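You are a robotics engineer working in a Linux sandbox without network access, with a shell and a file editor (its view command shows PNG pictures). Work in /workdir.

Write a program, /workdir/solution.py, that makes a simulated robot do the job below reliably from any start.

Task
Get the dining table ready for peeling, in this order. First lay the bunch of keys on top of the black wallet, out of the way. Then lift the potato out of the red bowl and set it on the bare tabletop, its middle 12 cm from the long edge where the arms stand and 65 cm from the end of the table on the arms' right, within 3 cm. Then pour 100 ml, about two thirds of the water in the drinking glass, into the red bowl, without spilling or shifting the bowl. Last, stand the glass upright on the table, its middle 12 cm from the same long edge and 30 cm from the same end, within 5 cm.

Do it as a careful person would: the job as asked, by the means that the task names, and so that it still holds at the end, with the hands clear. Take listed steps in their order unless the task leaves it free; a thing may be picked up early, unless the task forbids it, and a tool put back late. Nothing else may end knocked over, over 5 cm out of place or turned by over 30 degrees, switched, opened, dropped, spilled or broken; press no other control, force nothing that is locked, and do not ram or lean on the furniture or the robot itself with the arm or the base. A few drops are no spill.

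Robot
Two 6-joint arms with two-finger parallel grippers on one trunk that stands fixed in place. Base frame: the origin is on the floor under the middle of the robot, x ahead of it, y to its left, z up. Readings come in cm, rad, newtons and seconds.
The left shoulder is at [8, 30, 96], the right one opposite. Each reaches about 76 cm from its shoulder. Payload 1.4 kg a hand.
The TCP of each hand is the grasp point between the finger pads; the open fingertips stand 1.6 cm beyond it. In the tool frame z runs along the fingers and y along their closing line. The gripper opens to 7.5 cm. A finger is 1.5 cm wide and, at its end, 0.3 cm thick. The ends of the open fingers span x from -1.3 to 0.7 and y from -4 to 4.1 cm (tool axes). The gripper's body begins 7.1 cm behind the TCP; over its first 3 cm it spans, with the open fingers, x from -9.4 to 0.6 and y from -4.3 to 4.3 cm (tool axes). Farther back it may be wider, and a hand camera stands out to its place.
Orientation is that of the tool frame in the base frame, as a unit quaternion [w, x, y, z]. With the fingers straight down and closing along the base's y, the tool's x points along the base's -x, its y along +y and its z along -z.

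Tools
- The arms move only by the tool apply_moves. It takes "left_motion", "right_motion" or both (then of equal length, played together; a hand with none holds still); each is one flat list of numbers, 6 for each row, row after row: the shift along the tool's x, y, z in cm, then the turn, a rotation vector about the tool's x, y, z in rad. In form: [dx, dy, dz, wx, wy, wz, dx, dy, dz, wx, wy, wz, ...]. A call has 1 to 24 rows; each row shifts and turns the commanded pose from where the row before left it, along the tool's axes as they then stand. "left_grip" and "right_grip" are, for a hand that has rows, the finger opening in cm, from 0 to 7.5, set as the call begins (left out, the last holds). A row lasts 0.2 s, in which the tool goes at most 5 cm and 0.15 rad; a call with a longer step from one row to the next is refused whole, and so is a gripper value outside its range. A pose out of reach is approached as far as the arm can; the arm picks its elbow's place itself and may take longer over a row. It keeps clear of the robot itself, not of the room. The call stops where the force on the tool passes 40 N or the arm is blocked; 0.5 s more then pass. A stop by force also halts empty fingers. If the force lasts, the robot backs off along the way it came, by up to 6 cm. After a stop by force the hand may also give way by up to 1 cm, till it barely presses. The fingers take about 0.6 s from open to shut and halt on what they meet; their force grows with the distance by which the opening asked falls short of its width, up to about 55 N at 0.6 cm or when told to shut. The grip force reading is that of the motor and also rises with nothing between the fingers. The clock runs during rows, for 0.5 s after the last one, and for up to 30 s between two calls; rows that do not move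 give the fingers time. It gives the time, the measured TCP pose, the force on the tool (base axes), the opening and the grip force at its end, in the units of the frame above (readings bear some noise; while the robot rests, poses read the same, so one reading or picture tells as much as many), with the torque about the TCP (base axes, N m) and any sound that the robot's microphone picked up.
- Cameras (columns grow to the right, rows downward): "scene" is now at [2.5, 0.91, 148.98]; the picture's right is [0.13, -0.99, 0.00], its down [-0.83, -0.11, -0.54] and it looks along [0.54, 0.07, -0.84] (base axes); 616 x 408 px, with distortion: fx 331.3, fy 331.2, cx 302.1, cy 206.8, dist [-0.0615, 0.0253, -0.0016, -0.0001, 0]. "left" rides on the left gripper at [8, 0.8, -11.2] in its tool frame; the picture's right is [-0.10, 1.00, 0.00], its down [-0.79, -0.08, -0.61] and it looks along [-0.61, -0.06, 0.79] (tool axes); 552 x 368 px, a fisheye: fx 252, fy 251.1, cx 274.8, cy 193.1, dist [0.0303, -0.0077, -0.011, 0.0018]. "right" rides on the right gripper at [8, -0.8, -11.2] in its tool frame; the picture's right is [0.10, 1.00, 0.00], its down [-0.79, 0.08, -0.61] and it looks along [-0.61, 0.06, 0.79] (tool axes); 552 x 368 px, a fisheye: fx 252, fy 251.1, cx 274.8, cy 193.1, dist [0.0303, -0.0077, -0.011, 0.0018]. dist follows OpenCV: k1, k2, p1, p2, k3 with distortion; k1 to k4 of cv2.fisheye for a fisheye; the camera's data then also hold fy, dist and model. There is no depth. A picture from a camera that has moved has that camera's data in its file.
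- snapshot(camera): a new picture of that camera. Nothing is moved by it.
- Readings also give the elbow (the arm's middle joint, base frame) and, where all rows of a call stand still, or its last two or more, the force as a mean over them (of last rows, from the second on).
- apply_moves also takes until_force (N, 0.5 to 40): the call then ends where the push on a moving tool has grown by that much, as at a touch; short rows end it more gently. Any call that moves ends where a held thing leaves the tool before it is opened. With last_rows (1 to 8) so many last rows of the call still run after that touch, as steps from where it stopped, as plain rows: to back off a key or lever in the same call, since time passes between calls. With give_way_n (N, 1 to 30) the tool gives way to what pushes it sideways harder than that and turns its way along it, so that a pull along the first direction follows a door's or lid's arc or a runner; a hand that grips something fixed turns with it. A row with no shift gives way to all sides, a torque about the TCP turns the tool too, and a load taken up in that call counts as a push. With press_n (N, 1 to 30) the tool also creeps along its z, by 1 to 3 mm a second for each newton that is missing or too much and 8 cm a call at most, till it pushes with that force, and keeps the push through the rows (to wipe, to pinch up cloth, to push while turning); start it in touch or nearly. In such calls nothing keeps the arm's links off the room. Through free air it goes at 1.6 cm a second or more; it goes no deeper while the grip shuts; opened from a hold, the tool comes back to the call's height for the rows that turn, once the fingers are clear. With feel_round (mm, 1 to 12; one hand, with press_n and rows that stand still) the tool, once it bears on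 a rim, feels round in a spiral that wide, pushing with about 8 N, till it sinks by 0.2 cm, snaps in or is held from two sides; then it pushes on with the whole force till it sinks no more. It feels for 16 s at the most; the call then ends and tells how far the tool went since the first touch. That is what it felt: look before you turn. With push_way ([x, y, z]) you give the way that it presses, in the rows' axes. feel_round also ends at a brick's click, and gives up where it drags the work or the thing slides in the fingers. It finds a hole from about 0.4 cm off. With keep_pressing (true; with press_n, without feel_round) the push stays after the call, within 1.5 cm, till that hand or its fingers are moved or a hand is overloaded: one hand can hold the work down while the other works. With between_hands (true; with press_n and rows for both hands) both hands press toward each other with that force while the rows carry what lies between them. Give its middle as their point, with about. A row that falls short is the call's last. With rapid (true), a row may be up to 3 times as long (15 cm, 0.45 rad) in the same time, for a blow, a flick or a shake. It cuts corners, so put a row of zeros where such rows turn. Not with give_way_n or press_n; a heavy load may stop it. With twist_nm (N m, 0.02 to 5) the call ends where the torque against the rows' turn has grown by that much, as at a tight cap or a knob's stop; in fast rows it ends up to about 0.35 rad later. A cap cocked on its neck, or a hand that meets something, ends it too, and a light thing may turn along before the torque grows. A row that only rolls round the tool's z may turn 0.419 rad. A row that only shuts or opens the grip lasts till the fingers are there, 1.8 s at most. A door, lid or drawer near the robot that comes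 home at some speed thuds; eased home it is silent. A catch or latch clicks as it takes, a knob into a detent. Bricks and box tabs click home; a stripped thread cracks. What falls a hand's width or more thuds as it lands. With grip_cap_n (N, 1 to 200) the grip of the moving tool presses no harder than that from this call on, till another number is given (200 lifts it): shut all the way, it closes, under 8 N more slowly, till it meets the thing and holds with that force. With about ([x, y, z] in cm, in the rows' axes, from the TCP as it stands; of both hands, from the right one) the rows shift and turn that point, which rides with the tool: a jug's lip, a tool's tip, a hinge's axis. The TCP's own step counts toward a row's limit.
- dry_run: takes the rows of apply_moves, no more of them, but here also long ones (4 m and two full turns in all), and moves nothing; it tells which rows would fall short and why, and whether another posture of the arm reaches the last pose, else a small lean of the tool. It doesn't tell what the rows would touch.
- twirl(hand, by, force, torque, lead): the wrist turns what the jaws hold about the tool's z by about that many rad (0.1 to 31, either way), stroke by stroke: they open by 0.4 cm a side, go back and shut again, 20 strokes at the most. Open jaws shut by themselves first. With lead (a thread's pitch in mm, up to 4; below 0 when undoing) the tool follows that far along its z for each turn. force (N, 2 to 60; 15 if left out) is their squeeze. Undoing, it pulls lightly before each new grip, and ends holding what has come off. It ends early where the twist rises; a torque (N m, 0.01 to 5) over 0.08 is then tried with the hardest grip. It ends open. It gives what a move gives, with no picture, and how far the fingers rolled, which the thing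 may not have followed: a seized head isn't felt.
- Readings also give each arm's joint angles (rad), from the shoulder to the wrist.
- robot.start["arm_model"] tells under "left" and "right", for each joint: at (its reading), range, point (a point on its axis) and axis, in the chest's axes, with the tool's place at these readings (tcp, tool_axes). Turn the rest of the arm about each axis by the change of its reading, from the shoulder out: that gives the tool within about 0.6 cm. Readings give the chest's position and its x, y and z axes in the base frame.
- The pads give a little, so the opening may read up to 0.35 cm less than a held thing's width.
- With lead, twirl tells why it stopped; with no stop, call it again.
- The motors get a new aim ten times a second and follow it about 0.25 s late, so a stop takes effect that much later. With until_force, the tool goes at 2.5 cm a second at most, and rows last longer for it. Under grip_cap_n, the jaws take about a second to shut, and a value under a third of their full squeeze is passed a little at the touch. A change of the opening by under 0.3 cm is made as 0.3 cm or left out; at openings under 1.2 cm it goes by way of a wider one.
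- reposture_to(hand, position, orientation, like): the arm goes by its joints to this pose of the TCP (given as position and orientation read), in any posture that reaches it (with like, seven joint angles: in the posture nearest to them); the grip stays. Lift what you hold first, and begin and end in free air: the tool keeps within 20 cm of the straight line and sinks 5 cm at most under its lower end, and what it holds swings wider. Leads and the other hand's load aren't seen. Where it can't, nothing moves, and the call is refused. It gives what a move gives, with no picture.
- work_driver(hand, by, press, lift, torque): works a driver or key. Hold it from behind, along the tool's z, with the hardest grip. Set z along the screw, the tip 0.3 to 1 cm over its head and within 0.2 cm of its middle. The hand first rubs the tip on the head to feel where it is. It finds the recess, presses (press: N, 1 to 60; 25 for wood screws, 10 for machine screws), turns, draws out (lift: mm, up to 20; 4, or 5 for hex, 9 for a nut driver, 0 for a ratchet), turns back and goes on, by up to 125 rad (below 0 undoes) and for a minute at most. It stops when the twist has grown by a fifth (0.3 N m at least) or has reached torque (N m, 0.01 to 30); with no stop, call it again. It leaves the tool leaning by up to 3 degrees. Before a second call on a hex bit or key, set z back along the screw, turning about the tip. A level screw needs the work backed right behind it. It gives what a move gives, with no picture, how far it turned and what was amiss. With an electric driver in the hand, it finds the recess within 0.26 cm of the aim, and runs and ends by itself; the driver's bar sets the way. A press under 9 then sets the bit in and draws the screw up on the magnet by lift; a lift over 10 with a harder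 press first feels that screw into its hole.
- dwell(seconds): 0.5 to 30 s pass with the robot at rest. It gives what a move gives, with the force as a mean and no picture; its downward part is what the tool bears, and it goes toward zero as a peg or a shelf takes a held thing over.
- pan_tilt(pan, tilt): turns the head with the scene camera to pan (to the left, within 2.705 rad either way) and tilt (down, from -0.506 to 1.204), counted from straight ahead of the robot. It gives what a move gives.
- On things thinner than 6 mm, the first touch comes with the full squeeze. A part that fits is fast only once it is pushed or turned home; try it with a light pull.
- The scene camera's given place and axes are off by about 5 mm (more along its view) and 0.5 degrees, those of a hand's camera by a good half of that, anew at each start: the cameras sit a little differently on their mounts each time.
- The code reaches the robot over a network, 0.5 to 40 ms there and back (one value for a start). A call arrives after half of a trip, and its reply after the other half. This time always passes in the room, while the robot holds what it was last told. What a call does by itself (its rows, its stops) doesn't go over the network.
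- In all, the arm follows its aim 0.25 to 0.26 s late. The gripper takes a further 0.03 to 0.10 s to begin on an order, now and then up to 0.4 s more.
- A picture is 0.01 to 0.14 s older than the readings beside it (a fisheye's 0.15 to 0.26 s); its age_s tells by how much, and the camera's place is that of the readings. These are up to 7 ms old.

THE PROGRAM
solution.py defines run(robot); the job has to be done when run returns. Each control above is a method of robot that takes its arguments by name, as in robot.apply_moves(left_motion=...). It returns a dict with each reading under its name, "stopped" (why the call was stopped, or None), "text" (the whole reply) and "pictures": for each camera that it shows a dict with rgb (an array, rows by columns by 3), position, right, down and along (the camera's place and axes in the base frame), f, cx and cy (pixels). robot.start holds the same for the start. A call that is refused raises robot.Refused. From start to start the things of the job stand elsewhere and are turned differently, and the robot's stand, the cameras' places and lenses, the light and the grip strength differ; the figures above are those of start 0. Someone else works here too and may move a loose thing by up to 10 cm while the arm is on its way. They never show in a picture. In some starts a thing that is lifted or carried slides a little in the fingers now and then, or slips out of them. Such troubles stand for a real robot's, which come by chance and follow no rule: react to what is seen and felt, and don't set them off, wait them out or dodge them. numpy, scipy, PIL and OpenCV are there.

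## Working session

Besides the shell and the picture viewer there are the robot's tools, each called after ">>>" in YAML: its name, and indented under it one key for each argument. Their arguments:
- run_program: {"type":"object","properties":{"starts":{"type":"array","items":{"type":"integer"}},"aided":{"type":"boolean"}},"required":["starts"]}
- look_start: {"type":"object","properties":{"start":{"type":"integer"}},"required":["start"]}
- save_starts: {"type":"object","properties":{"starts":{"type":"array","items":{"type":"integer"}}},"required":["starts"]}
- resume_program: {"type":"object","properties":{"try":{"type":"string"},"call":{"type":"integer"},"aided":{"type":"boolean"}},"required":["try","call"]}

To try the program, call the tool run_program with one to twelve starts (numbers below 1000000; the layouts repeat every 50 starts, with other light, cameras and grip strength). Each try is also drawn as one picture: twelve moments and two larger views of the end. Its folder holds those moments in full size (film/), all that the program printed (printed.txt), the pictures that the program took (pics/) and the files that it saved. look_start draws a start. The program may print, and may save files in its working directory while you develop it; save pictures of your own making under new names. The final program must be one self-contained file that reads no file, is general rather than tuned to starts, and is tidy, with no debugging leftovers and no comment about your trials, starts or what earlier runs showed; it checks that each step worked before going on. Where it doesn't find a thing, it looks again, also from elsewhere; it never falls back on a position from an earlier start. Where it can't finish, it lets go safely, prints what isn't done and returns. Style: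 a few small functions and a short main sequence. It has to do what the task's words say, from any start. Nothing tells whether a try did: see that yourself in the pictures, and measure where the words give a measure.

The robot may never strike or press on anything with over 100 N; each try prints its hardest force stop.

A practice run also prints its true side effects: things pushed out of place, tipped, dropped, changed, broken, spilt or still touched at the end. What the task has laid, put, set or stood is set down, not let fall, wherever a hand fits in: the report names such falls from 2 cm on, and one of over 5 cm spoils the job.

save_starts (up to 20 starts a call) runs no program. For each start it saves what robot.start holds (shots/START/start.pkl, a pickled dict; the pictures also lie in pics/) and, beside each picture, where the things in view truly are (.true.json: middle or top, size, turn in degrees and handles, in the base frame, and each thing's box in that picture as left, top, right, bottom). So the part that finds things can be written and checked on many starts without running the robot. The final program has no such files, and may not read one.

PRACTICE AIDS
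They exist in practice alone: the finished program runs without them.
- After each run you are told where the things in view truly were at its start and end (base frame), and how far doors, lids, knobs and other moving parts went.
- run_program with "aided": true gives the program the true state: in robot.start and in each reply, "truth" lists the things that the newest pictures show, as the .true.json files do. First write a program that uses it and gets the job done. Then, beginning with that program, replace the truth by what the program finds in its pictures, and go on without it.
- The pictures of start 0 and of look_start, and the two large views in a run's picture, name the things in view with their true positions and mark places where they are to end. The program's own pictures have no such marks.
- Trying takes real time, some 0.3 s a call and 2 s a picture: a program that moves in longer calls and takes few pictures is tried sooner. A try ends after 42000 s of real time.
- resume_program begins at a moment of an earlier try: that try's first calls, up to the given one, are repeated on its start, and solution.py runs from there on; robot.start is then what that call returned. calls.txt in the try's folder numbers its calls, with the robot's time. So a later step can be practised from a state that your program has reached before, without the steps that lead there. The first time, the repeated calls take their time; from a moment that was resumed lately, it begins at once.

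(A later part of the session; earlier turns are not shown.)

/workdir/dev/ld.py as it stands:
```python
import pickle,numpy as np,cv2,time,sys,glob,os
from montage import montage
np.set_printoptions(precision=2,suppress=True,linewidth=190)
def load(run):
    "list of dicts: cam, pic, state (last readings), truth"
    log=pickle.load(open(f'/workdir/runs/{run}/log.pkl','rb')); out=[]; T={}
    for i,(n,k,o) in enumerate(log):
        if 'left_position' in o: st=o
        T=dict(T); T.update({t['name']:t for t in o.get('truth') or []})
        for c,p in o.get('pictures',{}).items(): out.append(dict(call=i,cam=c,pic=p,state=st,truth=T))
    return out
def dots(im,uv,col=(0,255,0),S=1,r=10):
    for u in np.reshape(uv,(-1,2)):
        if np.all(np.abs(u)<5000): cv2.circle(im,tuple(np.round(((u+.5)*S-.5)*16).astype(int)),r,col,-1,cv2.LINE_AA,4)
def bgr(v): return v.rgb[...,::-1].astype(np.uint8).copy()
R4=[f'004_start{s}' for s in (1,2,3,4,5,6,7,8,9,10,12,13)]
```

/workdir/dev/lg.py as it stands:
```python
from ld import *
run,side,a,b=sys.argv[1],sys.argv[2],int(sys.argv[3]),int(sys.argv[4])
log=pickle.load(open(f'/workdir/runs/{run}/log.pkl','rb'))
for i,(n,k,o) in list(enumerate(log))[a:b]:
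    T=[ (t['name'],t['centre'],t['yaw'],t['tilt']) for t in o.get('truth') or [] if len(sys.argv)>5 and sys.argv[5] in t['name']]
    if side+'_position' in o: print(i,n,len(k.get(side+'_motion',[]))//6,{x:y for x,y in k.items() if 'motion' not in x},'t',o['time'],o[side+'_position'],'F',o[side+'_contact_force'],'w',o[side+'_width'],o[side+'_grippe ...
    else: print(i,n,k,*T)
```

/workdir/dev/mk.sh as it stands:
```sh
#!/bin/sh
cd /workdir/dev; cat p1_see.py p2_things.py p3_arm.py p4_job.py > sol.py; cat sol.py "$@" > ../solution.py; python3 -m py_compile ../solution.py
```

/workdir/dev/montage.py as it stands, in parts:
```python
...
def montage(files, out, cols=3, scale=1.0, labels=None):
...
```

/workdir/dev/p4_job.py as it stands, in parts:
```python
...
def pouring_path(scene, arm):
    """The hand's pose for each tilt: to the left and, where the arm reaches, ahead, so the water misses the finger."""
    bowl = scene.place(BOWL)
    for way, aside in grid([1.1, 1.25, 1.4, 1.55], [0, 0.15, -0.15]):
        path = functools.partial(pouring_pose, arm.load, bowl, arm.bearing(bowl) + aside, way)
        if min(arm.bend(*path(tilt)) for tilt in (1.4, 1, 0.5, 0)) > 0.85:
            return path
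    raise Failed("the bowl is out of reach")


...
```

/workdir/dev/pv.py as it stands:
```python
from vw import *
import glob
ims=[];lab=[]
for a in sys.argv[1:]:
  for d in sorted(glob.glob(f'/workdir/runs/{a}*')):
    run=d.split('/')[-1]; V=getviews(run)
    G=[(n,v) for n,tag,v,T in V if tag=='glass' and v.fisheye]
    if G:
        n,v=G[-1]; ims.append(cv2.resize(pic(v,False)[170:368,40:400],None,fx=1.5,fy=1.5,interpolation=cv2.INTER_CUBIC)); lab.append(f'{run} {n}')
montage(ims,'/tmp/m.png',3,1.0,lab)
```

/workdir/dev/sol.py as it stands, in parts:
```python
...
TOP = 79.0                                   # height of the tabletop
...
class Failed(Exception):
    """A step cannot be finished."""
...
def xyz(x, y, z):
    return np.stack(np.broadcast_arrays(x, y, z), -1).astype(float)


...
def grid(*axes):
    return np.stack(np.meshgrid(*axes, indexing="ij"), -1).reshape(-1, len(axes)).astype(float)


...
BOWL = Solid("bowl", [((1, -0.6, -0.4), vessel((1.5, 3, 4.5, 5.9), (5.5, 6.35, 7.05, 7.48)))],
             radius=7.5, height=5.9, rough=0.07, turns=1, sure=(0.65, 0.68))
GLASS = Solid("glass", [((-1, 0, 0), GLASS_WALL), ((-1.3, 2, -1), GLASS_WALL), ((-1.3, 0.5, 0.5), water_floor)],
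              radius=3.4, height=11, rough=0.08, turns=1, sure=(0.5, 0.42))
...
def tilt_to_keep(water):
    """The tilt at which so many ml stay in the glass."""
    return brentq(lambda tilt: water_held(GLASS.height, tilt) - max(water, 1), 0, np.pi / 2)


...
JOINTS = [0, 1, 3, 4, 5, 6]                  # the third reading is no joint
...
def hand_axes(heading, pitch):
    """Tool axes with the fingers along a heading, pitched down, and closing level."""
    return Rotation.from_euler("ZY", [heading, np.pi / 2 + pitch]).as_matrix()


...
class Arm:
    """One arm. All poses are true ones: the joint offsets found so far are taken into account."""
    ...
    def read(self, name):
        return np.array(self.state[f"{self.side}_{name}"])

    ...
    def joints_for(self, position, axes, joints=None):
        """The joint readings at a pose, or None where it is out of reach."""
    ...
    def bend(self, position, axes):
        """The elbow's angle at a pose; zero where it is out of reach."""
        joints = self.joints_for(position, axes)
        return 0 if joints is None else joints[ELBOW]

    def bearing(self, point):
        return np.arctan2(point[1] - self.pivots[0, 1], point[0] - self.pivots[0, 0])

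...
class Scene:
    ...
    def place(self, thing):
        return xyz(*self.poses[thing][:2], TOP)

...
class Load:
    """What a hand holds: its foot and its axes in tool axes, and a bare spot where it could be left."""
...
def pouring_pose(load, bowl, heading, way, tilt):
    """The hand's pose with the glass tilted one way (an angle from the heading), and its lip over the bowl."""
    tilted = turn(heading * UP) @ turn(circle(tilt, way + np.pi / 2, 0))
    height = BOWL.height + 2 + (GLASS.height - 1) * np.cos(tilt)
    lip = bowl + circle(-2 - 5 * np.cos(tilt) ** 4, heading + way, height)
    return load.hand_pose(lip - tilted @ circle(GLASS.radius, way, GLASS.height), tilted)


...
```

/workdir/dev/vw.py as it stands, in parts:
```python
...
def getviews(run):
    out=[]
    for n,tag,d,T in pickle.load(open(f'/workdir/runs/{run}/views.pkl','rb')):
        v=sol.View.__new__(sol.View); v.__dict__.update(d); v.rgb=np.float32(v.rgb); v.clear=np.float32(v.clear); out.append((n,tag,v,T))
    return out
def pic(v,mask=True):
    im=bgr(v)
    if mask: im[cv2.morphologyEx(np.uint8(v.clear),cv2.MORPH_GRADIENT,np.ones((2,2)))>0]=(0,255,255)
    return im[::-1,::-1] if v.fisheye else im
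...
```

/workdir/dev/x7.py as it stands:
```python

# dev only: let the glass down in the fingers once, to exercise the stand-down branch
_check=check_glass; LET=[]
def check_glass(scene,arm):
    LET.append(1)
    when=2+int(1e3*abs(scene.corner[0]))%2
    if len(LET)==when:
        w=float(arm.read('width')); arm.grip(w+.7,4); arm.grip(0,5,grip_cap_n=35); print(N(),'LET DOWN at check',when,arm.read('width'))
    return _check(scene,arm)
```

```bash
cd /workdir/dev; for r in 207 258 257 255; do echo == $r; python3 lg.py 047_start$r right 109 121 glass | cut -c1-230; done; cat vw.py
```

```text
== 207
109 snapshot {'camera': 'right'} ('glass', [57.2, -33.9, 85.8], 112.0, 1)
110 apply_moves 6 {} t 179.9 [58.03, -33.64, 88.96] F [-3.2, -0.6, -6.2] w 5.85 32.0  ('glass', [56.8, -33.9, 91.6], 112.0, 1)
111 apply_moves 4 {} t 181.4 [60.17, -28.5, 89.11] F [-5.3, 0.4, -0.5] w 5.85 31.5  ('glass', [58.9, -28.5, 91.8], 121.0, 0)
112 apply_moves 14 {} t 184.7 [60.0, -28.32, 90.95] F [-9.0, -3.5, -3.2] w 5.85 30.5  ('glass', [59.0, -28.1, 93.0], 127.0, 36)
113 apply_moves 2 {} t 185.6 [59.97, -28.38, 90.55] F [-2.9, -0.8, -1.9] w 5.85 31.2  ('glass', [59.0, -28.1, 92.5], 127.0, 36)
114 apply_moves 24 {} t 191.0 [60.94, -27.61, 91.01] F [2.0, 0.6, -3.7] w 5.83 29.4  ('glass', [59.9, -27.0, 92.6], 136.0, 52)
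115 apply_moves 17 {} t 194.9 [59.88, -28.51, 89.07] F [-0.5, 0.0, 0.3] w 5.76 30.7  ('glass', [59.1, -28.4, 92.2], 124.0, 3)
116 apply_moves 6 {} t 196.7 [59.31, -35.07, 89.31] F [2.9, 0.4, -4.1] w 5.76 31.1  ('glass', [58.5, -35.1, 92.4], 107.0, 3)
117 dwell 0 {'seconds': 0.5} t 197.7 [59.31, -35.07, 89.32] F [2.2, 0.7, -4.2] w 5.76 31.2  ('glass', [58.5, -35.1, 92.5], 107.0, 3)
118 snapshot {'camera': 'right'} ('glass', [58.5, -35.1, 92.5], 107.0, 3)
119 apply_moves 6 {} t 199.7 [59.87, -34.81, 84.06] F [0.6, -0.2, 0.8] w 5.76 30.8  ('glass', [59.0, -35.0, 87.3], 107.0, 3)
120 apply_moves 2 {} t 200.6 [59.39, -35.15, 83.75] F [4.2, -0.5, -4.7] w 5.76 30.5  ('glass', [58.6, -35.2, 87.0], 107.0, 3)
== 258
109 apply_moves 5 {} t 182.9 [60.68, -38.16, 90.49] F [0.1, 0.0, -7.1] w 6.26 32.6  ('glass', [60.4, -38.3, 90.6], -175.0, 2)
110 apply_moves 2 {} t 183.9 [60.99, -38.33, 91.15] F [2.3, -2.0, -8.3] w 6.26 32.7  ('glass', [60.8, -38.5, 91.2], -175.0, 2)
111 apply_moves 4 {} t 185.2 [62.67, -33.56, 91.5] F [-0.8, -0.1, -3.6] w 6.26 32.9  ('glass', [62.5, -33.7, 91.7], -166.0, 2)
112 apply_moves 13 {} t 188.4 [62.93, -33.02, 92.78] F [-6.4, -1.0, -4.0] w 6.26 32.9  ('glass', [62.8, -33.0, 92.8], -169.0, 35)
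113 apply_moves 2 {} t 189.3 [62.78, -33.2, 92.22] F [-8.5, -1.6, -5.4] w 6.26 33.0  ('glass', [62.7, -33.2, 92.3], -171.0, 36)
114 apply_moves 24 {} t 194.7 [63.69, -32.32, 92.55] F [5.8, 1.9, -3.2] w 6.23 32.5  ('glass', [63.7, -32.1, 92.4], -176.0, 52)
115 apply_moves 16 {} t 198.5 [62.53, -33.46, 91.15] F [0.9, 0.4, -0.1] w 6.23 32.3  ('glass', [62.4, -33.4, 91.4], -167.0, 1)
116 apply_moves 2 {} t 199.5 [62.4, -33.36, 91.15] F [0.6, -0.5, -6.5] w 6.23 32.1  ('glass', [62.2, -33.3, 91.3], -166.0, 1)
117 apply_moves 2 {} t 200.5 [62.44, -33.46, 92.2] F [0.1, 0.0, -5.2] w 6.23 32.6  ('glass', [62.2, -33.6, 92.3], -167.0, 1)
118 apply_moves 6 {} t 202.2 [63.31, -40.24, 92.07] F [-5.7, 0.3, -2.1] w 6.23 31.9  ('glass', [63.2, -40.1, 92.3], 178.0, 2)
119 dwell 0 {'seconds': 0.5} t 203.3 [63.32, -40.24, 92.08] F [-5.3, 1.4, -1.7] w 6.23 32.4  ('glass', [63.2, -40.1, 92.3], 178.0, 2)
120 snapshot {'camera': 'right'} ('glass', [63.2, -40.1, 92.3], 178.0, 2)
== 257
109 apply_moves 6 {} t 180.0 [58.31, -33.07, 88.68] F [-2.4, -0.3, -6.6] w 5.88 32.9  ('glass', [57.0, -33.2, 91.2], 113.0, 0)
110 apply_moves 4 {} t 181.4 [60.19, -28.11, 89.24] F [-4.8, 0.1, -3.4] w 5.88 32.6  ('glass', [58.9, -28.2, 91.8], 121.0, 0)
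111 apply_moves 14 {} t 184.7 [60.25, -28.07, 90.97] F [-2.0, -0.1, -1.7] w 5.88 32.9  ('glass', [59.2, -27.8, 92.9], 128.0, 35)
112 apply_moves 2 {} t 185.6 [60.08, -27.96, 90.57] F [-6.0, -0.3, -3.1] w 5.88 32.4  ('glass', [59.0, -27.7, 92.5], 128.0, 36)
113 apply_moves 24 {} t 191.0 [61.19, -27.23, 91.22] F [5.9, 1.9, -2.2] w 5.84 32.4  ('glass', [60.0, -26.7, 92.8], 135.0, 53)
114 apply_moves 17 {} t 194.9 [59.87, -28.12, 88.66] F [0.1, 0.3, -0.4] w 5.84 32.5  ('glass', [58.6, -28.0, 91.2], 121.0, 1)
115 apply_moves 2 {} t 195.9 [59.68, -28.13, 89.51] F [0.0, -0.2, -5.5] w 5.84 32.3  ('glass', [58.4, -28.0, 92.0], 121.0, 2)
116 apply_moves 6 {} t 197.6 [59.69, -34.47, 89.73] F [-1.5, 0.0, -2.9] w 5.84 32.3  ('glass', [58.5, -34.4, 92.3], 105.0, 2)
117 dwell 0 {'seconds': 0.5} t 198.7 [59.7, -34.47, 89.75] F [-0.8, 1.4, -3.9] w 5.84 32.1  ('glass', [58.5, -34.4, 92.3], 105.0, 2)
118 snapshot {'camera': 'right'} ('glass', [58.5, -34.4, 92.3], 105.0, 2)
119 apply_moves 6 {} t 200.7 [60.24, -34.63, 84.52] F [-2.4, 0.5, 0.5] w 5.84 32.5  ('glass', [59.0, -34.5, 87.2], 105.0, 1)
120 apply_moves 2 {} t 201.6 [59.63, -34.75, 83.89] F [3.2, -0.4, -3.3] w 5.84 32.3  ('glass', [58.4, -34.7, 86.5], 104.0, 1)
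== 255
109 snapshot {'camera': 'right'} ('glass', [57.8, -32.9, 86.3], 16.0, 0)
110 apply_moves 6 {} t 184.6 [57.21, -32.73, 91.7] F [-0.2, 0.0, -6.4] w 5.92 31.8  ('glass', [57.4, -32.7, 90.8], 22.0, 1)
111 apply_moves 4 {} t 185.9 [59.12, -28.0, 92.34] F [-6.8, 0.4, -3.1] w 5.92 30.7  ('glass', [59.2, -28.0, 91.5], 30.0, 1)
112 apply_moves 13 {} t 189.0 [59.12, -27.29, 93.94] F [-5.0, -1.3, -3.8] w 5.92 31.4  ('glass', [59.3, -27.4, 92.9], 24.0, 35)
113 apply_moves 2 {} t 189.9 [59.18, -27.3, 93.23] F [-4.1, -2.4, -3.1] w 5.92 31.4  ('glass', [59.3, -27.4, 92.2], 24.0, 36)
114 apply_moves 24 {} t 195.3 [60.04, -26.29, 93.71] F [4.8, 2.6, -3.1] w 5.92 30.8  ('glass', [60.3, -26.2, 92.6], 16.0, 52)
115 apply_moves 16 {} t 199.0 [58.74, -27.83, 91.95] F [0.5, 0.6, -0.1] w 5.92 30.7  ('glass', [58.9, -27.6, 91.2], 29.0, 2)
116 apply_moves 2 {} t 200.0 [58.51, -27.89, 92.47] F [0.3, 1.4, -6.0] w 5.92 30.7  ('glass', [58.6, -27.7, 91.6], 30.0, 3)
117 apply_moves 6 {} t 201.7 [58.57, -34.29, 93.35] F [1.3, 0.7, -3.3] w 5.92 30.6  ('glass', [58.8, -34.0, 92.4], 13.0, 2)
118 dwell 0 {'seconds': 0.5} t 202.7 [58.57, -34.29, 93.36] F [0.8, 0.1, -3.3] w 5.92 31.0  ('glass', [58.8, -34.0, 92.4], 13.0, 2)
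119 snapshot {'camera': 'right'} ('glass', [58.8, -34.0, 92.4], 13.0, 2)
120 apply_moves 6 {} t 204.7 [58.96, -34.4, 87.8] F [-0.1, -0.3, 0.9] w 5.92 31.3  ('glass', [59.3, -34.2, 87.0], 13.0, 1)
from ld import *; import sol
def getviews(run):
    out=[]
    for n,tag,d,T in pickle.load(open(f'/workdir/runs/{run}/views.pkl','rb')):
        v=sol.View.__new__(sol.View); v.__dict__.update(d); v.rgb=np.float32(v.rgb); v.clear=np.float32(v.clear); out.append((n,tag,v,T))
    return out
def pic(v,mask=True):
    im=bgr(v)
    if mask: im[cv2.morphologyEx(np.uint8(v.clear),cv2.MORPH_GRADIENT,np.ones((2,2)))>0]=(0,255,255)
    return im[::-1,::-1] if v.fisheye else im
if __name__=='__main__':
    ims=[];lab=[]
    for a in sys.argv[1:]:
        run,*sel=a.split(':')
        for n,tag,v,T in getviews(run):
            if (str(n) in sel or tag in sel or not sel) and (v.fisheye or str(n) in sel): ims.append(pic(v)); lab.append(f'{run} {n} {tag}')
    montage(ims,'/tmp/m.png',3 if len(ims)>4 else 2,1.0,lab)
```

```bash
cd /workdir/dev; cat > /tmp/q.py <<'E'
import sys; sys.path.insert(0,'/workdir/dev')
from vw import *
import glob
ims=[];lab=[]
for run in ('047_start207','047_start258'):
    V=getviews(run)
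    G=[(n,tag,v) for n,tag,v,T in V if n>112]
    for n,tag,v in G:
        if v.fisheye: ims.append(cv2.resize(pic(v,False)[120:368,0:420],None,fx=1.5,fy=1.5,interpolation=cv2.INTER_CUBIC))
        else: ims.append(cv2.resize(pic(v,False)[150:274,300:510],None,fx=3,fy=3,interpolation=cv2.INTER_CUBIC))
        lab.append(f'{run} {n} {tag}')
montage(ims,'/tmp/m.png',3,1.0,lab)
E
python3 /tmp/q.py
```

```text
(no output)
```

View /tmp/m.png

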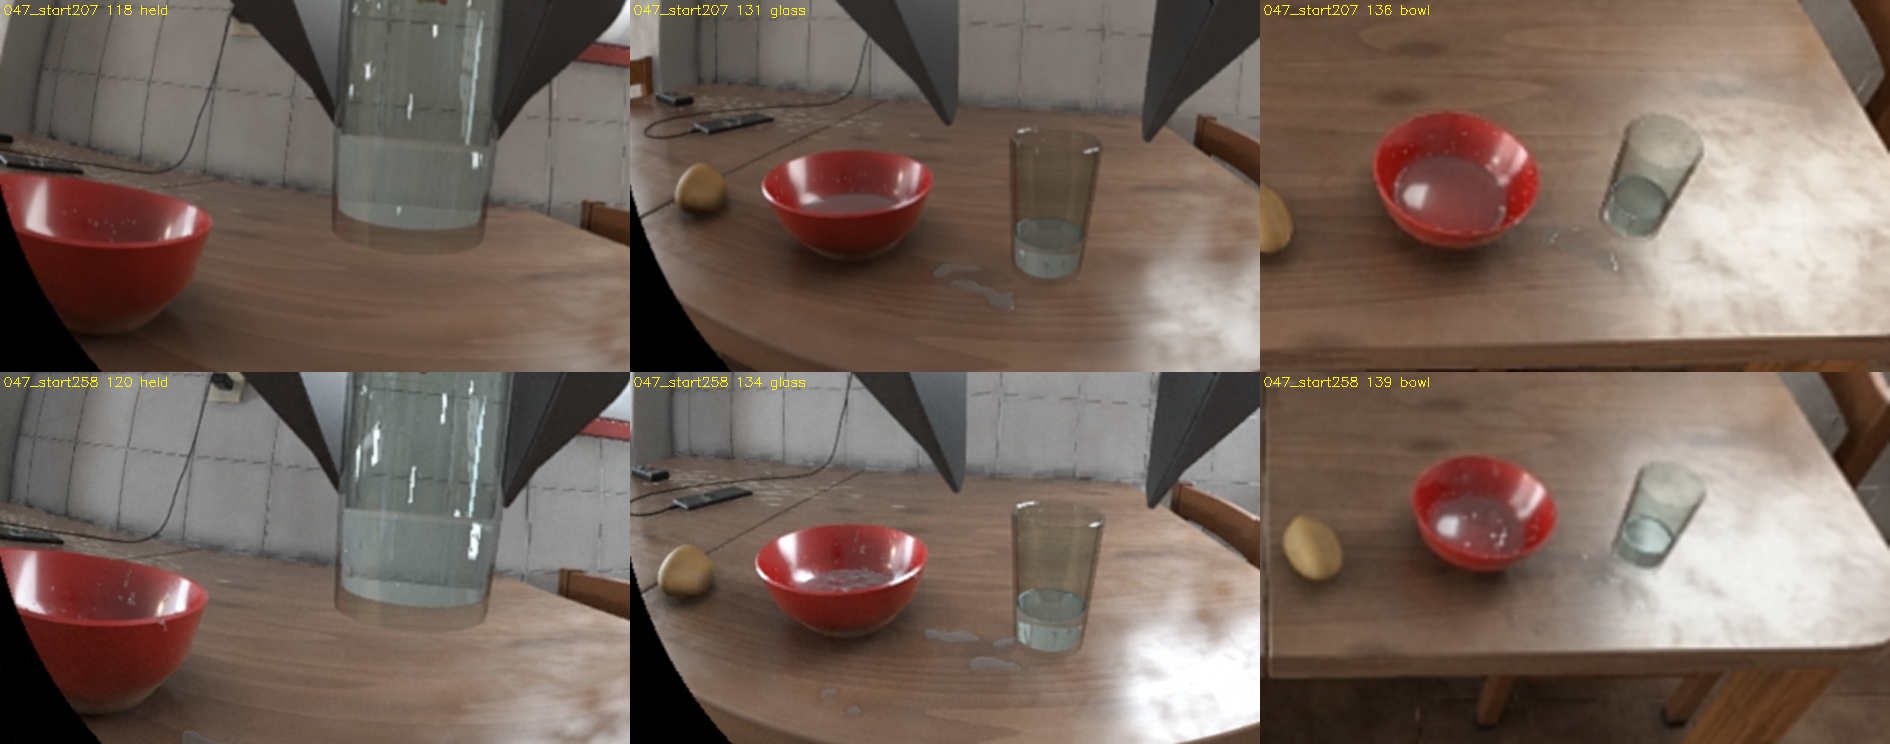

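```bash
cd /workdir/dev; cat replay.py; echo ------; cat x2.py; for r in 033 034 035; do ls -d ../runs/$r*; done
```

```text
# dev only: after resume_program, replay the logged replies up to the resumed call so the program has its full state
import glob as _g
def _attach(real):
    st=real.start
    for run in RESUMED:
        log=pickle.load(open(f'/workdir/runs/{run}/log.pkl','rb'))
        for i,(n,k,o) in enumerate(log):
            if i and o.get('time')==st.get('time') and o.get('right_joint angles')==st.get('right_joint angles') and o.get('left_joint angles')==st.get('left_joint angles') and 'right_joint angles' in o:
                return log[:i+1]
    raise SystemExit('no log matches')
class Replay:
    def __init__(s,real):
        s.real=real; s.log=_attach(real); s.start=s.log[0][2]; s.Refused=real.Refused; s.i=1
    def __getattr__(s,n):
        def f(**k):
            if s.i<len(s.log):
                m,_,o=s.log[s.i]; s.i+=1
                assert m==n,(s.i,m,n)
                if s.i==len(s.log): sys.stdout=sys.kept_out
                return o
            return getattr(s.real,n)(**k)
        return f
import sys,io
_run2=run
def run(robot):
    r=Replay(robot); sys.kept_out=sys.stdout; sys.stdout=io.StringIO()
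    try: _run2(r)
    finally: sys.stdout=sys.kept_out
------

RESUMED=['031_start56','031_start58','031_start59','031_start55','031_start52','031_start65']
EXTRA,UPROWS,HOLD,DOWNROWS,BACK=0.06,14,2,8,0.45
def pour(scene, arm):
    wait_by_bowl(scene, arm)
    path = pouring_path(scene, arm)
    lift(arm, BOWL.height + 1.5)
    carry(arm, *path(0))
    run_up = tilt_to_keep(scene.water) - 0.25
    last = tilt_to_keep(scene.water_at_first - POUR - LINGERING) + WRIST_LAG + EXTRA
    tip(arm, path, run_up, 0.25); arm.settle(*path(run_up), within=0.5)
    start = np.arccos(min(1, arm.pose()[1][2] @ arm.load.axes[:, 2])); q=arm.read('joint angles')
    tilts=np.r_[start+(last-start)*eased(UPROWS),[last]*HOLD,last-BACK*np.sin(np.linspace(0,np.pi/2,DOWNROWS+1))[1:]]
    Q=np.array([arm.joints_for(*path(t),q) for t in tilts]); Q+=(q-Q[0])*np.clip(1-np.arange(len(Q))/UPROWS,0,1)[:,None]
    print('tilts',np.degrees(tilts)); arm.play(Q); show(arm)
    tip(arm, path, 0, 0.3)
    check_hold(arm)
_ps=pour_and_stand
def pour_and_stand(scene):
    _ps(scene); raise Done()
class Done(Exception): pass
STEPS=STEPS[:2]+tuple(s._replace(do=pour_and_stand) for s in STEPS[2:])
_run3=run
def run(robot):
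    try: _run3(robot)
    except Done: pass
../runs/033_start56
../runs/034_start58
../runs/035_start59
```

```bash
cd /workdir/dev; cat > x8.py <<'E'

RESUMED=['047_start207','047_start258','047_start107','047_start216','047_start254','047_start217']
WAYS=[0.8,0.95,1.1]
def pouring_path(scene, arm):
    bowl = scene.place(BOWL)
    for way in (.5,.65,.8,.95,1.1): print('way',way,[round(float(arm.bend(*pouring_pose(arm.load,bowl,arm.bearing(bowl),way,t))),2) for t in (0,.5,1,1.2,1.4)])
    for way, aside in grid(WAYS, [0, 0.15, -0.15]):
        path = functools.partial(pouring_pose, arm.load, bowl, arm.bearing(bowl) + aside, way)
        if min(arm.bend(*path(tilt)) for tilt in (1.4, 1, 0.5, 0)) > 0.85:
            print('chosen',way,aside); return path
    raise Failed("the bowl is out of reach")
_ps=pour_and_stand
def pour_and_stand(scene):
    _ps(scene); raise Done()
class Done(Exception): pass
STEPS=STEPS[:2]+tuple(s._replace(do=pour_and_stand) for s in STEPS[2:])
_run3=run
def run(robot):
    try: _run3(robot)
    except Done: pass
E
./mk.sh dbg.py replay.py x8.py; sed -n 105,112p ../runs/047_start207/calls.txt; sed -n 104,111p ../runs/047_start258/calls.txt
```

```text
105 175.8 s pan_tilt
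106 176.8 s dwell
107 176.8 s snapshot
108 177.8 s dwell
109 177.9 s snapshot
110 179.9 s apply_moves
111 181.4 s apply_moves
112 184.7 s apply_moves
104 178.9 s pan_tilt
105 179.9 s dwell
106 179.9 s snapshot
107 181.0 s dwell
108 181.0 s snapshot
109 182.9 s apply_moves
110 183.9 s apply_moves
111 185.2 s apply_moves
```

>>> resume_program:
  try: "047_start207"
  call: 108
  aided: true

```text
start 207: the program ran to its end; ended at 243 s after 24 calls; force stops 0; side effects: none; picture: runs/048_start207/film.png
truly, at the start (base frame, cm): bunch of keys middle [51.8, 5.6, 79.3], turned -17.0 degrees; wallet middle [53.4, 24.4, 79.9], turned 139.0 degrees; potato middle [61.0, -18.0, 81.7], turned 180.0 degrees; dining table top [87.0, 5.0, 79.0], turned -180.0 degrees; glass middle [60.4, -51.1, 84.5], turned 86.0 degrees; bowl middle [61.0, -18.0, 82.0], turned -180.0 degrees; charging plug middle [79.8, 25.4, 79.4], turned -108.0 degrees
truly, at the end (base frame, cm): bunch of keys middle [54.5, 24.1, 81.1], turned 17.0 degrees; wallet middle [53.5, 24.4, 79.9], turned 139.0 degrees; potato middle [58.8, -0.3, 81.2], turned -149.0 degrees; dining table top [87.0, 5.0, 79.0], turned -180.0 degrees; glass middle [59.6, -35.2, 84.5], turned 107.0 degrees; bowl middle [61.0, -18.0, 82.0], turned -180.0 degrees
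109   held slide [ 0.16  0.12 -0.05] q 0.38 tilt 1.7 1 err [ 0.33  0.3  -0.36]
109   head bowl q 0.92 [ 0.63 -0.11  0.04 -4.02] at [ 61.63 -18.11]
way 0.5 [2.09, 1.56, 0.0, 0.0, 0.0]
way 0.65 [2.04, 1.58, 0.75, 0.0, 0.0]
way 0.8 [1.98, 1.61, 1.02, 0.67, 0.0]
way 0.95 [1.92, 1.63, 1.24, 1.08, 0.89]
way 1.1 [1.84, 1.64, 1.42, 1.35, 1.29]
chosen 0.95 0.0
119   held slide [0.11 0.04 0.37] q 0.44 tilt 0.5 3 err [-0.12  0.08 -0.09]
129 set down at [ 58.57 -34.96  84.5 ]
132   hand glass q 0.67 [-0.16  0.07 -0.18 75.79] at [ 59.44 -35.13]
132   level 3.63 q 0.71 ml 60.2
calls 132 cpu 29
```

>>> resume_program:
  try: "047_start258"
  call: 107
  aided: true

```text
start 258: the program ran to its end; ended at 240 s after 22 calls; force stops 0; side effects: none; picture: runs/049_start258/film.png
truly, at the start (base frame, cm): bunch of keys middle [55.9, -3.7, 79.3], turned 180.0 degrees; wallet middle [57.2, 33.2, 79.9], turned 122.0 degrees; potato middle [66.0, -23.0, 81.7], turned 180.0 degrees; dining table top [92.0, 0.0, 79.0], turned -180.0 degrees; bowl middle [66.0, -23.0, 82.0], turned -180.0 degrees
truly, at the end (base frame, cm): bunch of keys middle [57.8, 33.7, 81.1], turned -155.0 degrees; wallet middle [57.2, 33.2, 79.9], turned 122.0 degrees; potato middle [63.2, -5.4, 81.2], turned -157.0 degrees; dining table top [92.0, 0.0, 79.0], turned -180.0 degrees; glass middle [63.8, -40.4, 84.5], turned 179.0 degrees; bowl middle [66.0, -23.0, 82.0], turned 180.0 degrees
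108   held slide [-0.02  0.1  -0.13] q 0.40 tilt 0.5 2 err [-0.07  0.32 -0.03]
108   head bowl q 0.89 [ 0.21 -0.49  0.05 -6.07] at [ 66.21 -23.49]
way 0.5 [2.04, 1.5, 0.0, 0.0, 0.0]
way 0.65 [1.99, 1.52, 0.59, 0.0, 0.0]
way 0.8 [1.93, 1.54, 0.92, 0.44, 0.0]
way 0.95 [1.86, 1.57, 1.16, 0.98, 0.76]
way 1.1 [1.79, 1.58, 1.35, 1.27, 1.21]
chosen 0.95 0.15
117   held slide [-0.24 -0.14 -0.22] q 0.40 tilt 0.6 3 err [-0.36 -0.04 -0.02]
126 set down at [ 63.39 -40.37  84.27]
129   hand glass q 0.66 [ 0.16 -0.1  -0.23 15.36] at [ 63.96 -40.5 ]
129   level 3.81 q 0.73 ml 64.3
calls 129 cpu 25
```

```bash
cd /workdir/dev; python3 pv.py 048 049
```

```text
(no output)
```

View /tmp/m.png

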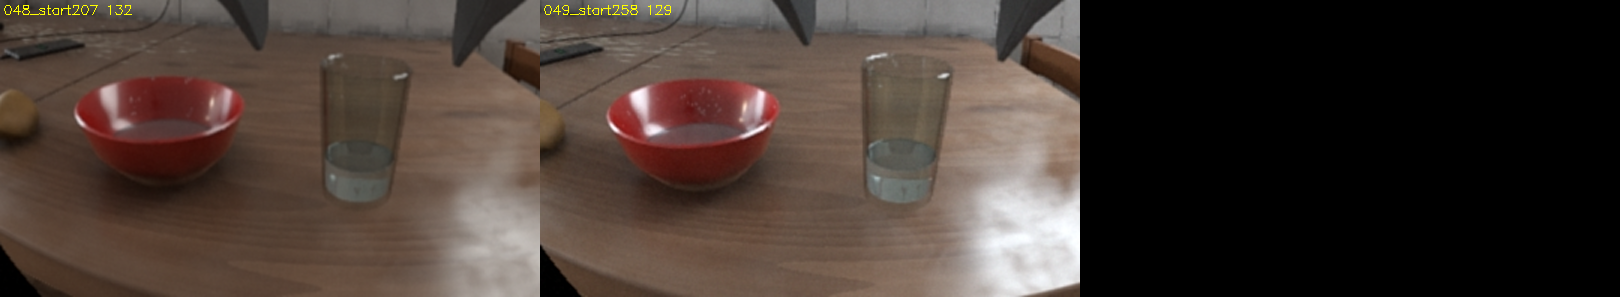

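```bash
cd /workdir/dev; sed -i 's/^WAYS=.*/WAYS=[1.1]/' x8.py; ./mk.sh dbg.py replay.py x8.py
```

```text
(no output)
```

>>> resume_program:
  try: "047_start207"
  call: 108
  aided: true

```text
start 207: the program ran to its end; ended at 242 s after 26 calls; force stops 0; side effects: none; picture: runs/050_start207/film.png
truly, at the start (base frame, cm): bunch of keys middle [51.8, 5.6, 79.3], turned -17.0 degrees; wallet middle [53.4, 24.4, 79.9], turned 139.0 degrees; potato middle [61.0, -18.0, 81.7], turned 180.0 degrees; dining table top [87.0, 5.0, 79.0], turned -180.0 degrees; glass middle [60.4, -51.1, 84.5], turned 86.0 degrees; bowl middle [61.0, -18.0, 82.0], turned -180.0 degrees; charging plug middle [79.8, 25.4, 79.4], turned -108.0 degrees
truly, at the end (base frame, cm): bunch of keys middle [54.5, 24.1, 81.1], turned 17.0 degrees; wallet middle [53.5, 24.4, 79.9], turned 139.0 degrees; potato middle [58.8, -0.3, 81.2], turned -149.0 degrees; dining table top [87.0, 5.0, 79.0], turned -180.0 degrees; glass middle [59.2, -35.1, 84.5], turned 104.0 degrees; bowl middle [61.0, -18.0, 82.0], turned -180.0 degrees
109   held slide [ 0.16  0.12 -0.05] q 0.37 tilt 1.7 1 err [ 0.33  0.3  -0.35]
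109   head bowl q 0.92 [ 0.63 -0.11  0.04 -4.02] at [ 61.63 -18.11]
way 0.5 [2.09, 1.56, 0.0, 0.0, 0.0]
way 0.65 [2.04, 1.58, 0.75, 0.0, 0.0]
way 0.8 [1.98, 1.61, 1.02, 0.67, 0.0]
way 0.95 [1.92, 1.63, 1.24, 1.08, 0.89]
way 1.1 [1.84, 1.64, 1.42, 1.35, 1.29]
chosen 1.1 0.0
120   held slide [ 0.2  0.1 -0.1] q 0.42 tilt 0.5 1 err [ 0.26  0.1  -0.29]
129 set down at [ 58.57 -34.96  84.5 ]
134   hand glass q 0.65 [-0.13  0.24 -0.18 80.59] at [ 59.07 -34.86]
134   level 3.54 q 0.62 ml 58.1
calls 134 cpu 27
```

>>> resume_program:
  try: "047_start258"
  call: 107
  aided: true

```text
start 258: the program ran to its end; ended at 241 s after 25 calls; force stops 0; side effects: none; picture: runs/051_start258/film.png
truly, at the start (base frame, cm): bunch of keys middle [55.9, -3.7, 79.3], turned 180.0 degrees; wallet middle [57.2, 33.2, 79.9], turned 122.0 degrees; potato middle [66.0, -23.0, 81.7], turned 180.0 degrees; dining table top [92.0, 0.0, 79.0], turned -180.0 degrees; bowl middle [66.0, -23.0, 82.0], turned -180.0 degrees
truly, at the end (base frame, cm): bunch of keys middle [57.8, 33.7, 81.1], turned -155.0 degrees; wallet middle [57.2, 33.2, 79.9], turned 122.0 degrees; potato middle [63.2, -5.4, 81.2], turned -157.0 degrees; dining table top [92.0, 0.0, 79.0], turned -180.0 degrees; glass middle [63.5, -40.4, 84.5], turned 179.0 degrees; bowl middle [66.0, -23.0, 82.0], turned 180.0 degrees
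108   held slide [-0.09  0.03 -0.13] q 0.38 tilt 0.5 2 err [-0.16  0.22 -0.02]
108   head bowl q 0.89 [ 0.21 -0.49  0.05 -6.07] at [ 66.21 -23.49]
way 0.5 [2.04, 1.5, 0.0, 0.0, 0.0]
way 0.65 [1.99, 1.52, 0.59, 0.0, 0.0]
way 0.8 [1.93, 1.54, 0.92, 0.44, 0.0]
way 0.95 [1.86, 1.56, 1.16, 0.98, 0.76]
way 1.1 [1.78, 1.58, 1.35, 1.27, 1.21]
chosen 1.1 0.0
119   held slide [-0.16 -0.09 -0.15] q 0.40 tilt 0.5 3 err [-0.18  0.02 -0.06]
129 set down at [ 63.39 -40.37  84.27]
132   hand glass q 0.63 [ 0.13 -0.11 -0.19  2.59] at [ 63.63 -40.51]
132   level 3.60 q 0.71 ml 59.6
calls 132 cpu 23
```

```bash
cd /workdir/dev; python3 pv.py 050 051
```

```text
(no output)
```

View /tmp/m.png

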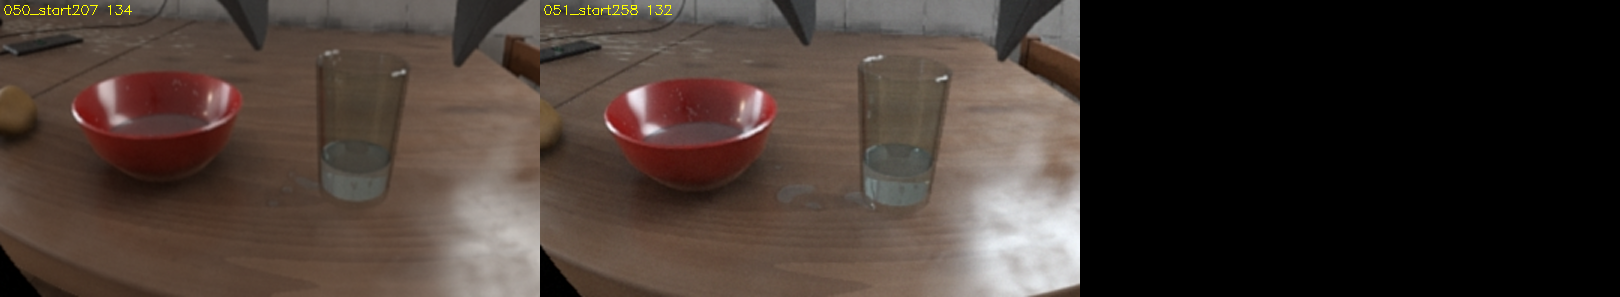

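```bash
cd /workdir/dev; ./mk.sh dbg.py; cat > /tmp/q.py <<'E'
import sys; sys.path.insert(0,'/workdir/dev')
import pickle,glob,numpy as np, sol
from sol import *
np.set_printoptions(precision=2,suppress=True,linewidth=200)
log=pickle.load(open('/workdir/runs/047_start258/log.pkl','rb'))
class R: start=log[0][2]
arm=Arm(R,'right'); print(arm.limits.T)
print('last',tilt_to_keep(30)+.033,'onset',tilt_to_keep(150))
A=hand_axes(0,.46); load=Load(GLASS,np.array([4.85,0,2.3]),A.T,None)
B=set()
for d in glob.glob('/workdir/runs/04[4-7]*/log.pkl'):
    for t in pickle.load(open(d,'rb'))[0][2].get('truth') or []:
        if t['name']=='bowl': B.add(tuple(t['centre'][:2]))
print(sorted(B))
for b in ((61,-13),(61,-23),(66,-23),(66,-13),(71,-18)):
    bowl=xyz(*b,TOP); print('bowl',b)
    for way in (.65,.8,.95,1.1):
        out=[]
        for aside in (0,.15,.3,.45):
            Q=[arm.joints_for(*pouring_pose(load,bowl,arm.bearing(bowl)+aside,way,t)) for t in (0,.6,1,1.4)]
            if any(q is None for q in Q): out.append('   --            '); continue
            Q=np.array(Q); out.append('e%.2f m%.2f d%.2f'%(Q[:,3].min(),np.minimum(Q-arm.limits[:,0],arm.limits[:,1]-Q)[:,JOINTS].min(),abs(Q[3]-Q[2]).max()/.4))
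        print(' way',way,' | '.join(out))
E
python3 /tmp/q.py
```

```text
[[-2.58 -1.54  0.    0.03 -1.54  0.03 -2.06]
 [ 3.02  2.06  0.    3.05  1.54  3.11  2.06]]
last 1.3708847997740825 onset 0.8924345100256599
[(61.0, -23.0), (61.0, -18.0), (61.0, -13.0), (66.0, -23.0), (66.0, -18.0), (66.0, -13.0)]
bowl (61, -13)
 way 0.65    --             |    --             | e0.65 m0.38 d1.27 | e0.90 m0.61 d0.91
 way 0.8 e0.58 m0.31 d1.57 | e0.93 m0.63 d0.91 | e1.13 m0.85 d0.87 | e1.27 m0.84 d0.92
 way 0.95 e1.12 m0.68 d0.74 | e1.30 m0.76 d0.81 | e1.43 m0.87 d0.86 | e1.51 m0.82 d0.88
 way 1.1 e1.44 m0.67 d0.74 | e1.57 m0.80 d0.77 | e1.63 m0.81 d0.78 | e1.49 m0.69 d0.77
bowl (61, -23)
 way 0.65    --             | e0.68 m0.26 d1.47 | e0.94 m0.51 d0.96 | e1.11 m0.70 d0.91
 way 0.8 e0.90 m0.45 d1.17 | e1.13 m0.72 d0.78 | e1.30 m0.85 d0.87 | e1.41 m0.83 d0.93
 way 0.95 e1.28 m0.67 d0.74 | e1.45 m0.76 d0.82 | e1.57 m0.87 d0.87 | e1.63 m0.82 d0.89
 way 1.1 e1.58 m0.67 d0.75 | e1.69 m0.79 d0.78 | e1.74 m0.81 d0.79 | e1.61 m0.69 d0.78
bowl (66, -23)
 way 0.65    --             |    --             |    --             | e0.34 m0.30 d1.48
 way 0.8    --             | e0.47 m0.42 d1.49 | e0.84 m0.74 d0.86 | e1.02 m0.86 d0.92
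 way 0.95 e0.82 m0.68 d0.92 | e1.08 m0.77 d0.81 | e1.23 m0.87 d0.85 | e1.32 m0.81 d0.87
 way 1.1 e1.24 m0.68 d0.74 | e1.38 m0.80 d0.76 | e1.45 m0.81 d0.77 | e1.31 m0.69 d0.76
bowl (66, -13)
 way 0.65    --             |    --             |    --             |    --            
 way 0.8    --             |    --             | e0.50 m0.47 d1.09 | e0.80 m0.77 d0.91
 way 0.95 e0.47 m0.43 d1.39 | e0.87 m0.77 d0.80 | e1.06 m0.88 d0.84 | e1.17 m0.81 d0.86
 way 1.1 e1.08 m0.68 d0.73 | e1.24 m0.81 d0.76 | e1.32 m0.80 d0.76 | e1.17 m0.69 d0.75
bowl (71, -18)
 way 0.65    --             |    --             |    --             |    --            
 way 0.8    --             |    --             |    --             |    --            
 way 0.95    --             |    --             | e0.57 m0.53 d0.83 | e0.78 m0.74 d0.85
 way 1.1 e0.61 m0.57 d0.72 | e0.88 m0.81 d0.75 | e1.00 m0.80 d0.75 | e0.80 m0.69 d0.74
```

```bash
cd /workdir/dev; python3 - <<'E'
s=open('p4_job.py').read()
a='''    for way, aside in grid([1.1, 1.25, 1.4, 1.55], [0, 0.15, -0.15]):
        path = functools.partial(pouring_pose, arm.load, bowl, arm.bearing(bowl) + aside, way)
        if min(arm.bend(*path(tilt)) for tilt in (1.4, 1, 0.5, 0)) > 0.85:
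'''
b='''    for way, aside in grid([0.85, 0.95, 1.1, 1.25, 1.4, 1.55], [0.3, 0.15, 0, -0.15]):
        path = functools.partial(pouring_pose, arm.load, bowl, arm.bearing(bowl) + aside, way)
        if min(arm.bend(*path(tilt)) for tilt in (1.4, 1, 0.5, 0)) > 0.9:
'''
assert a in s; open('p4_job.py','w').write(s.replace(a,b))
E
./mk.sh dbg.py x7.py
```

```text
(no output)
```

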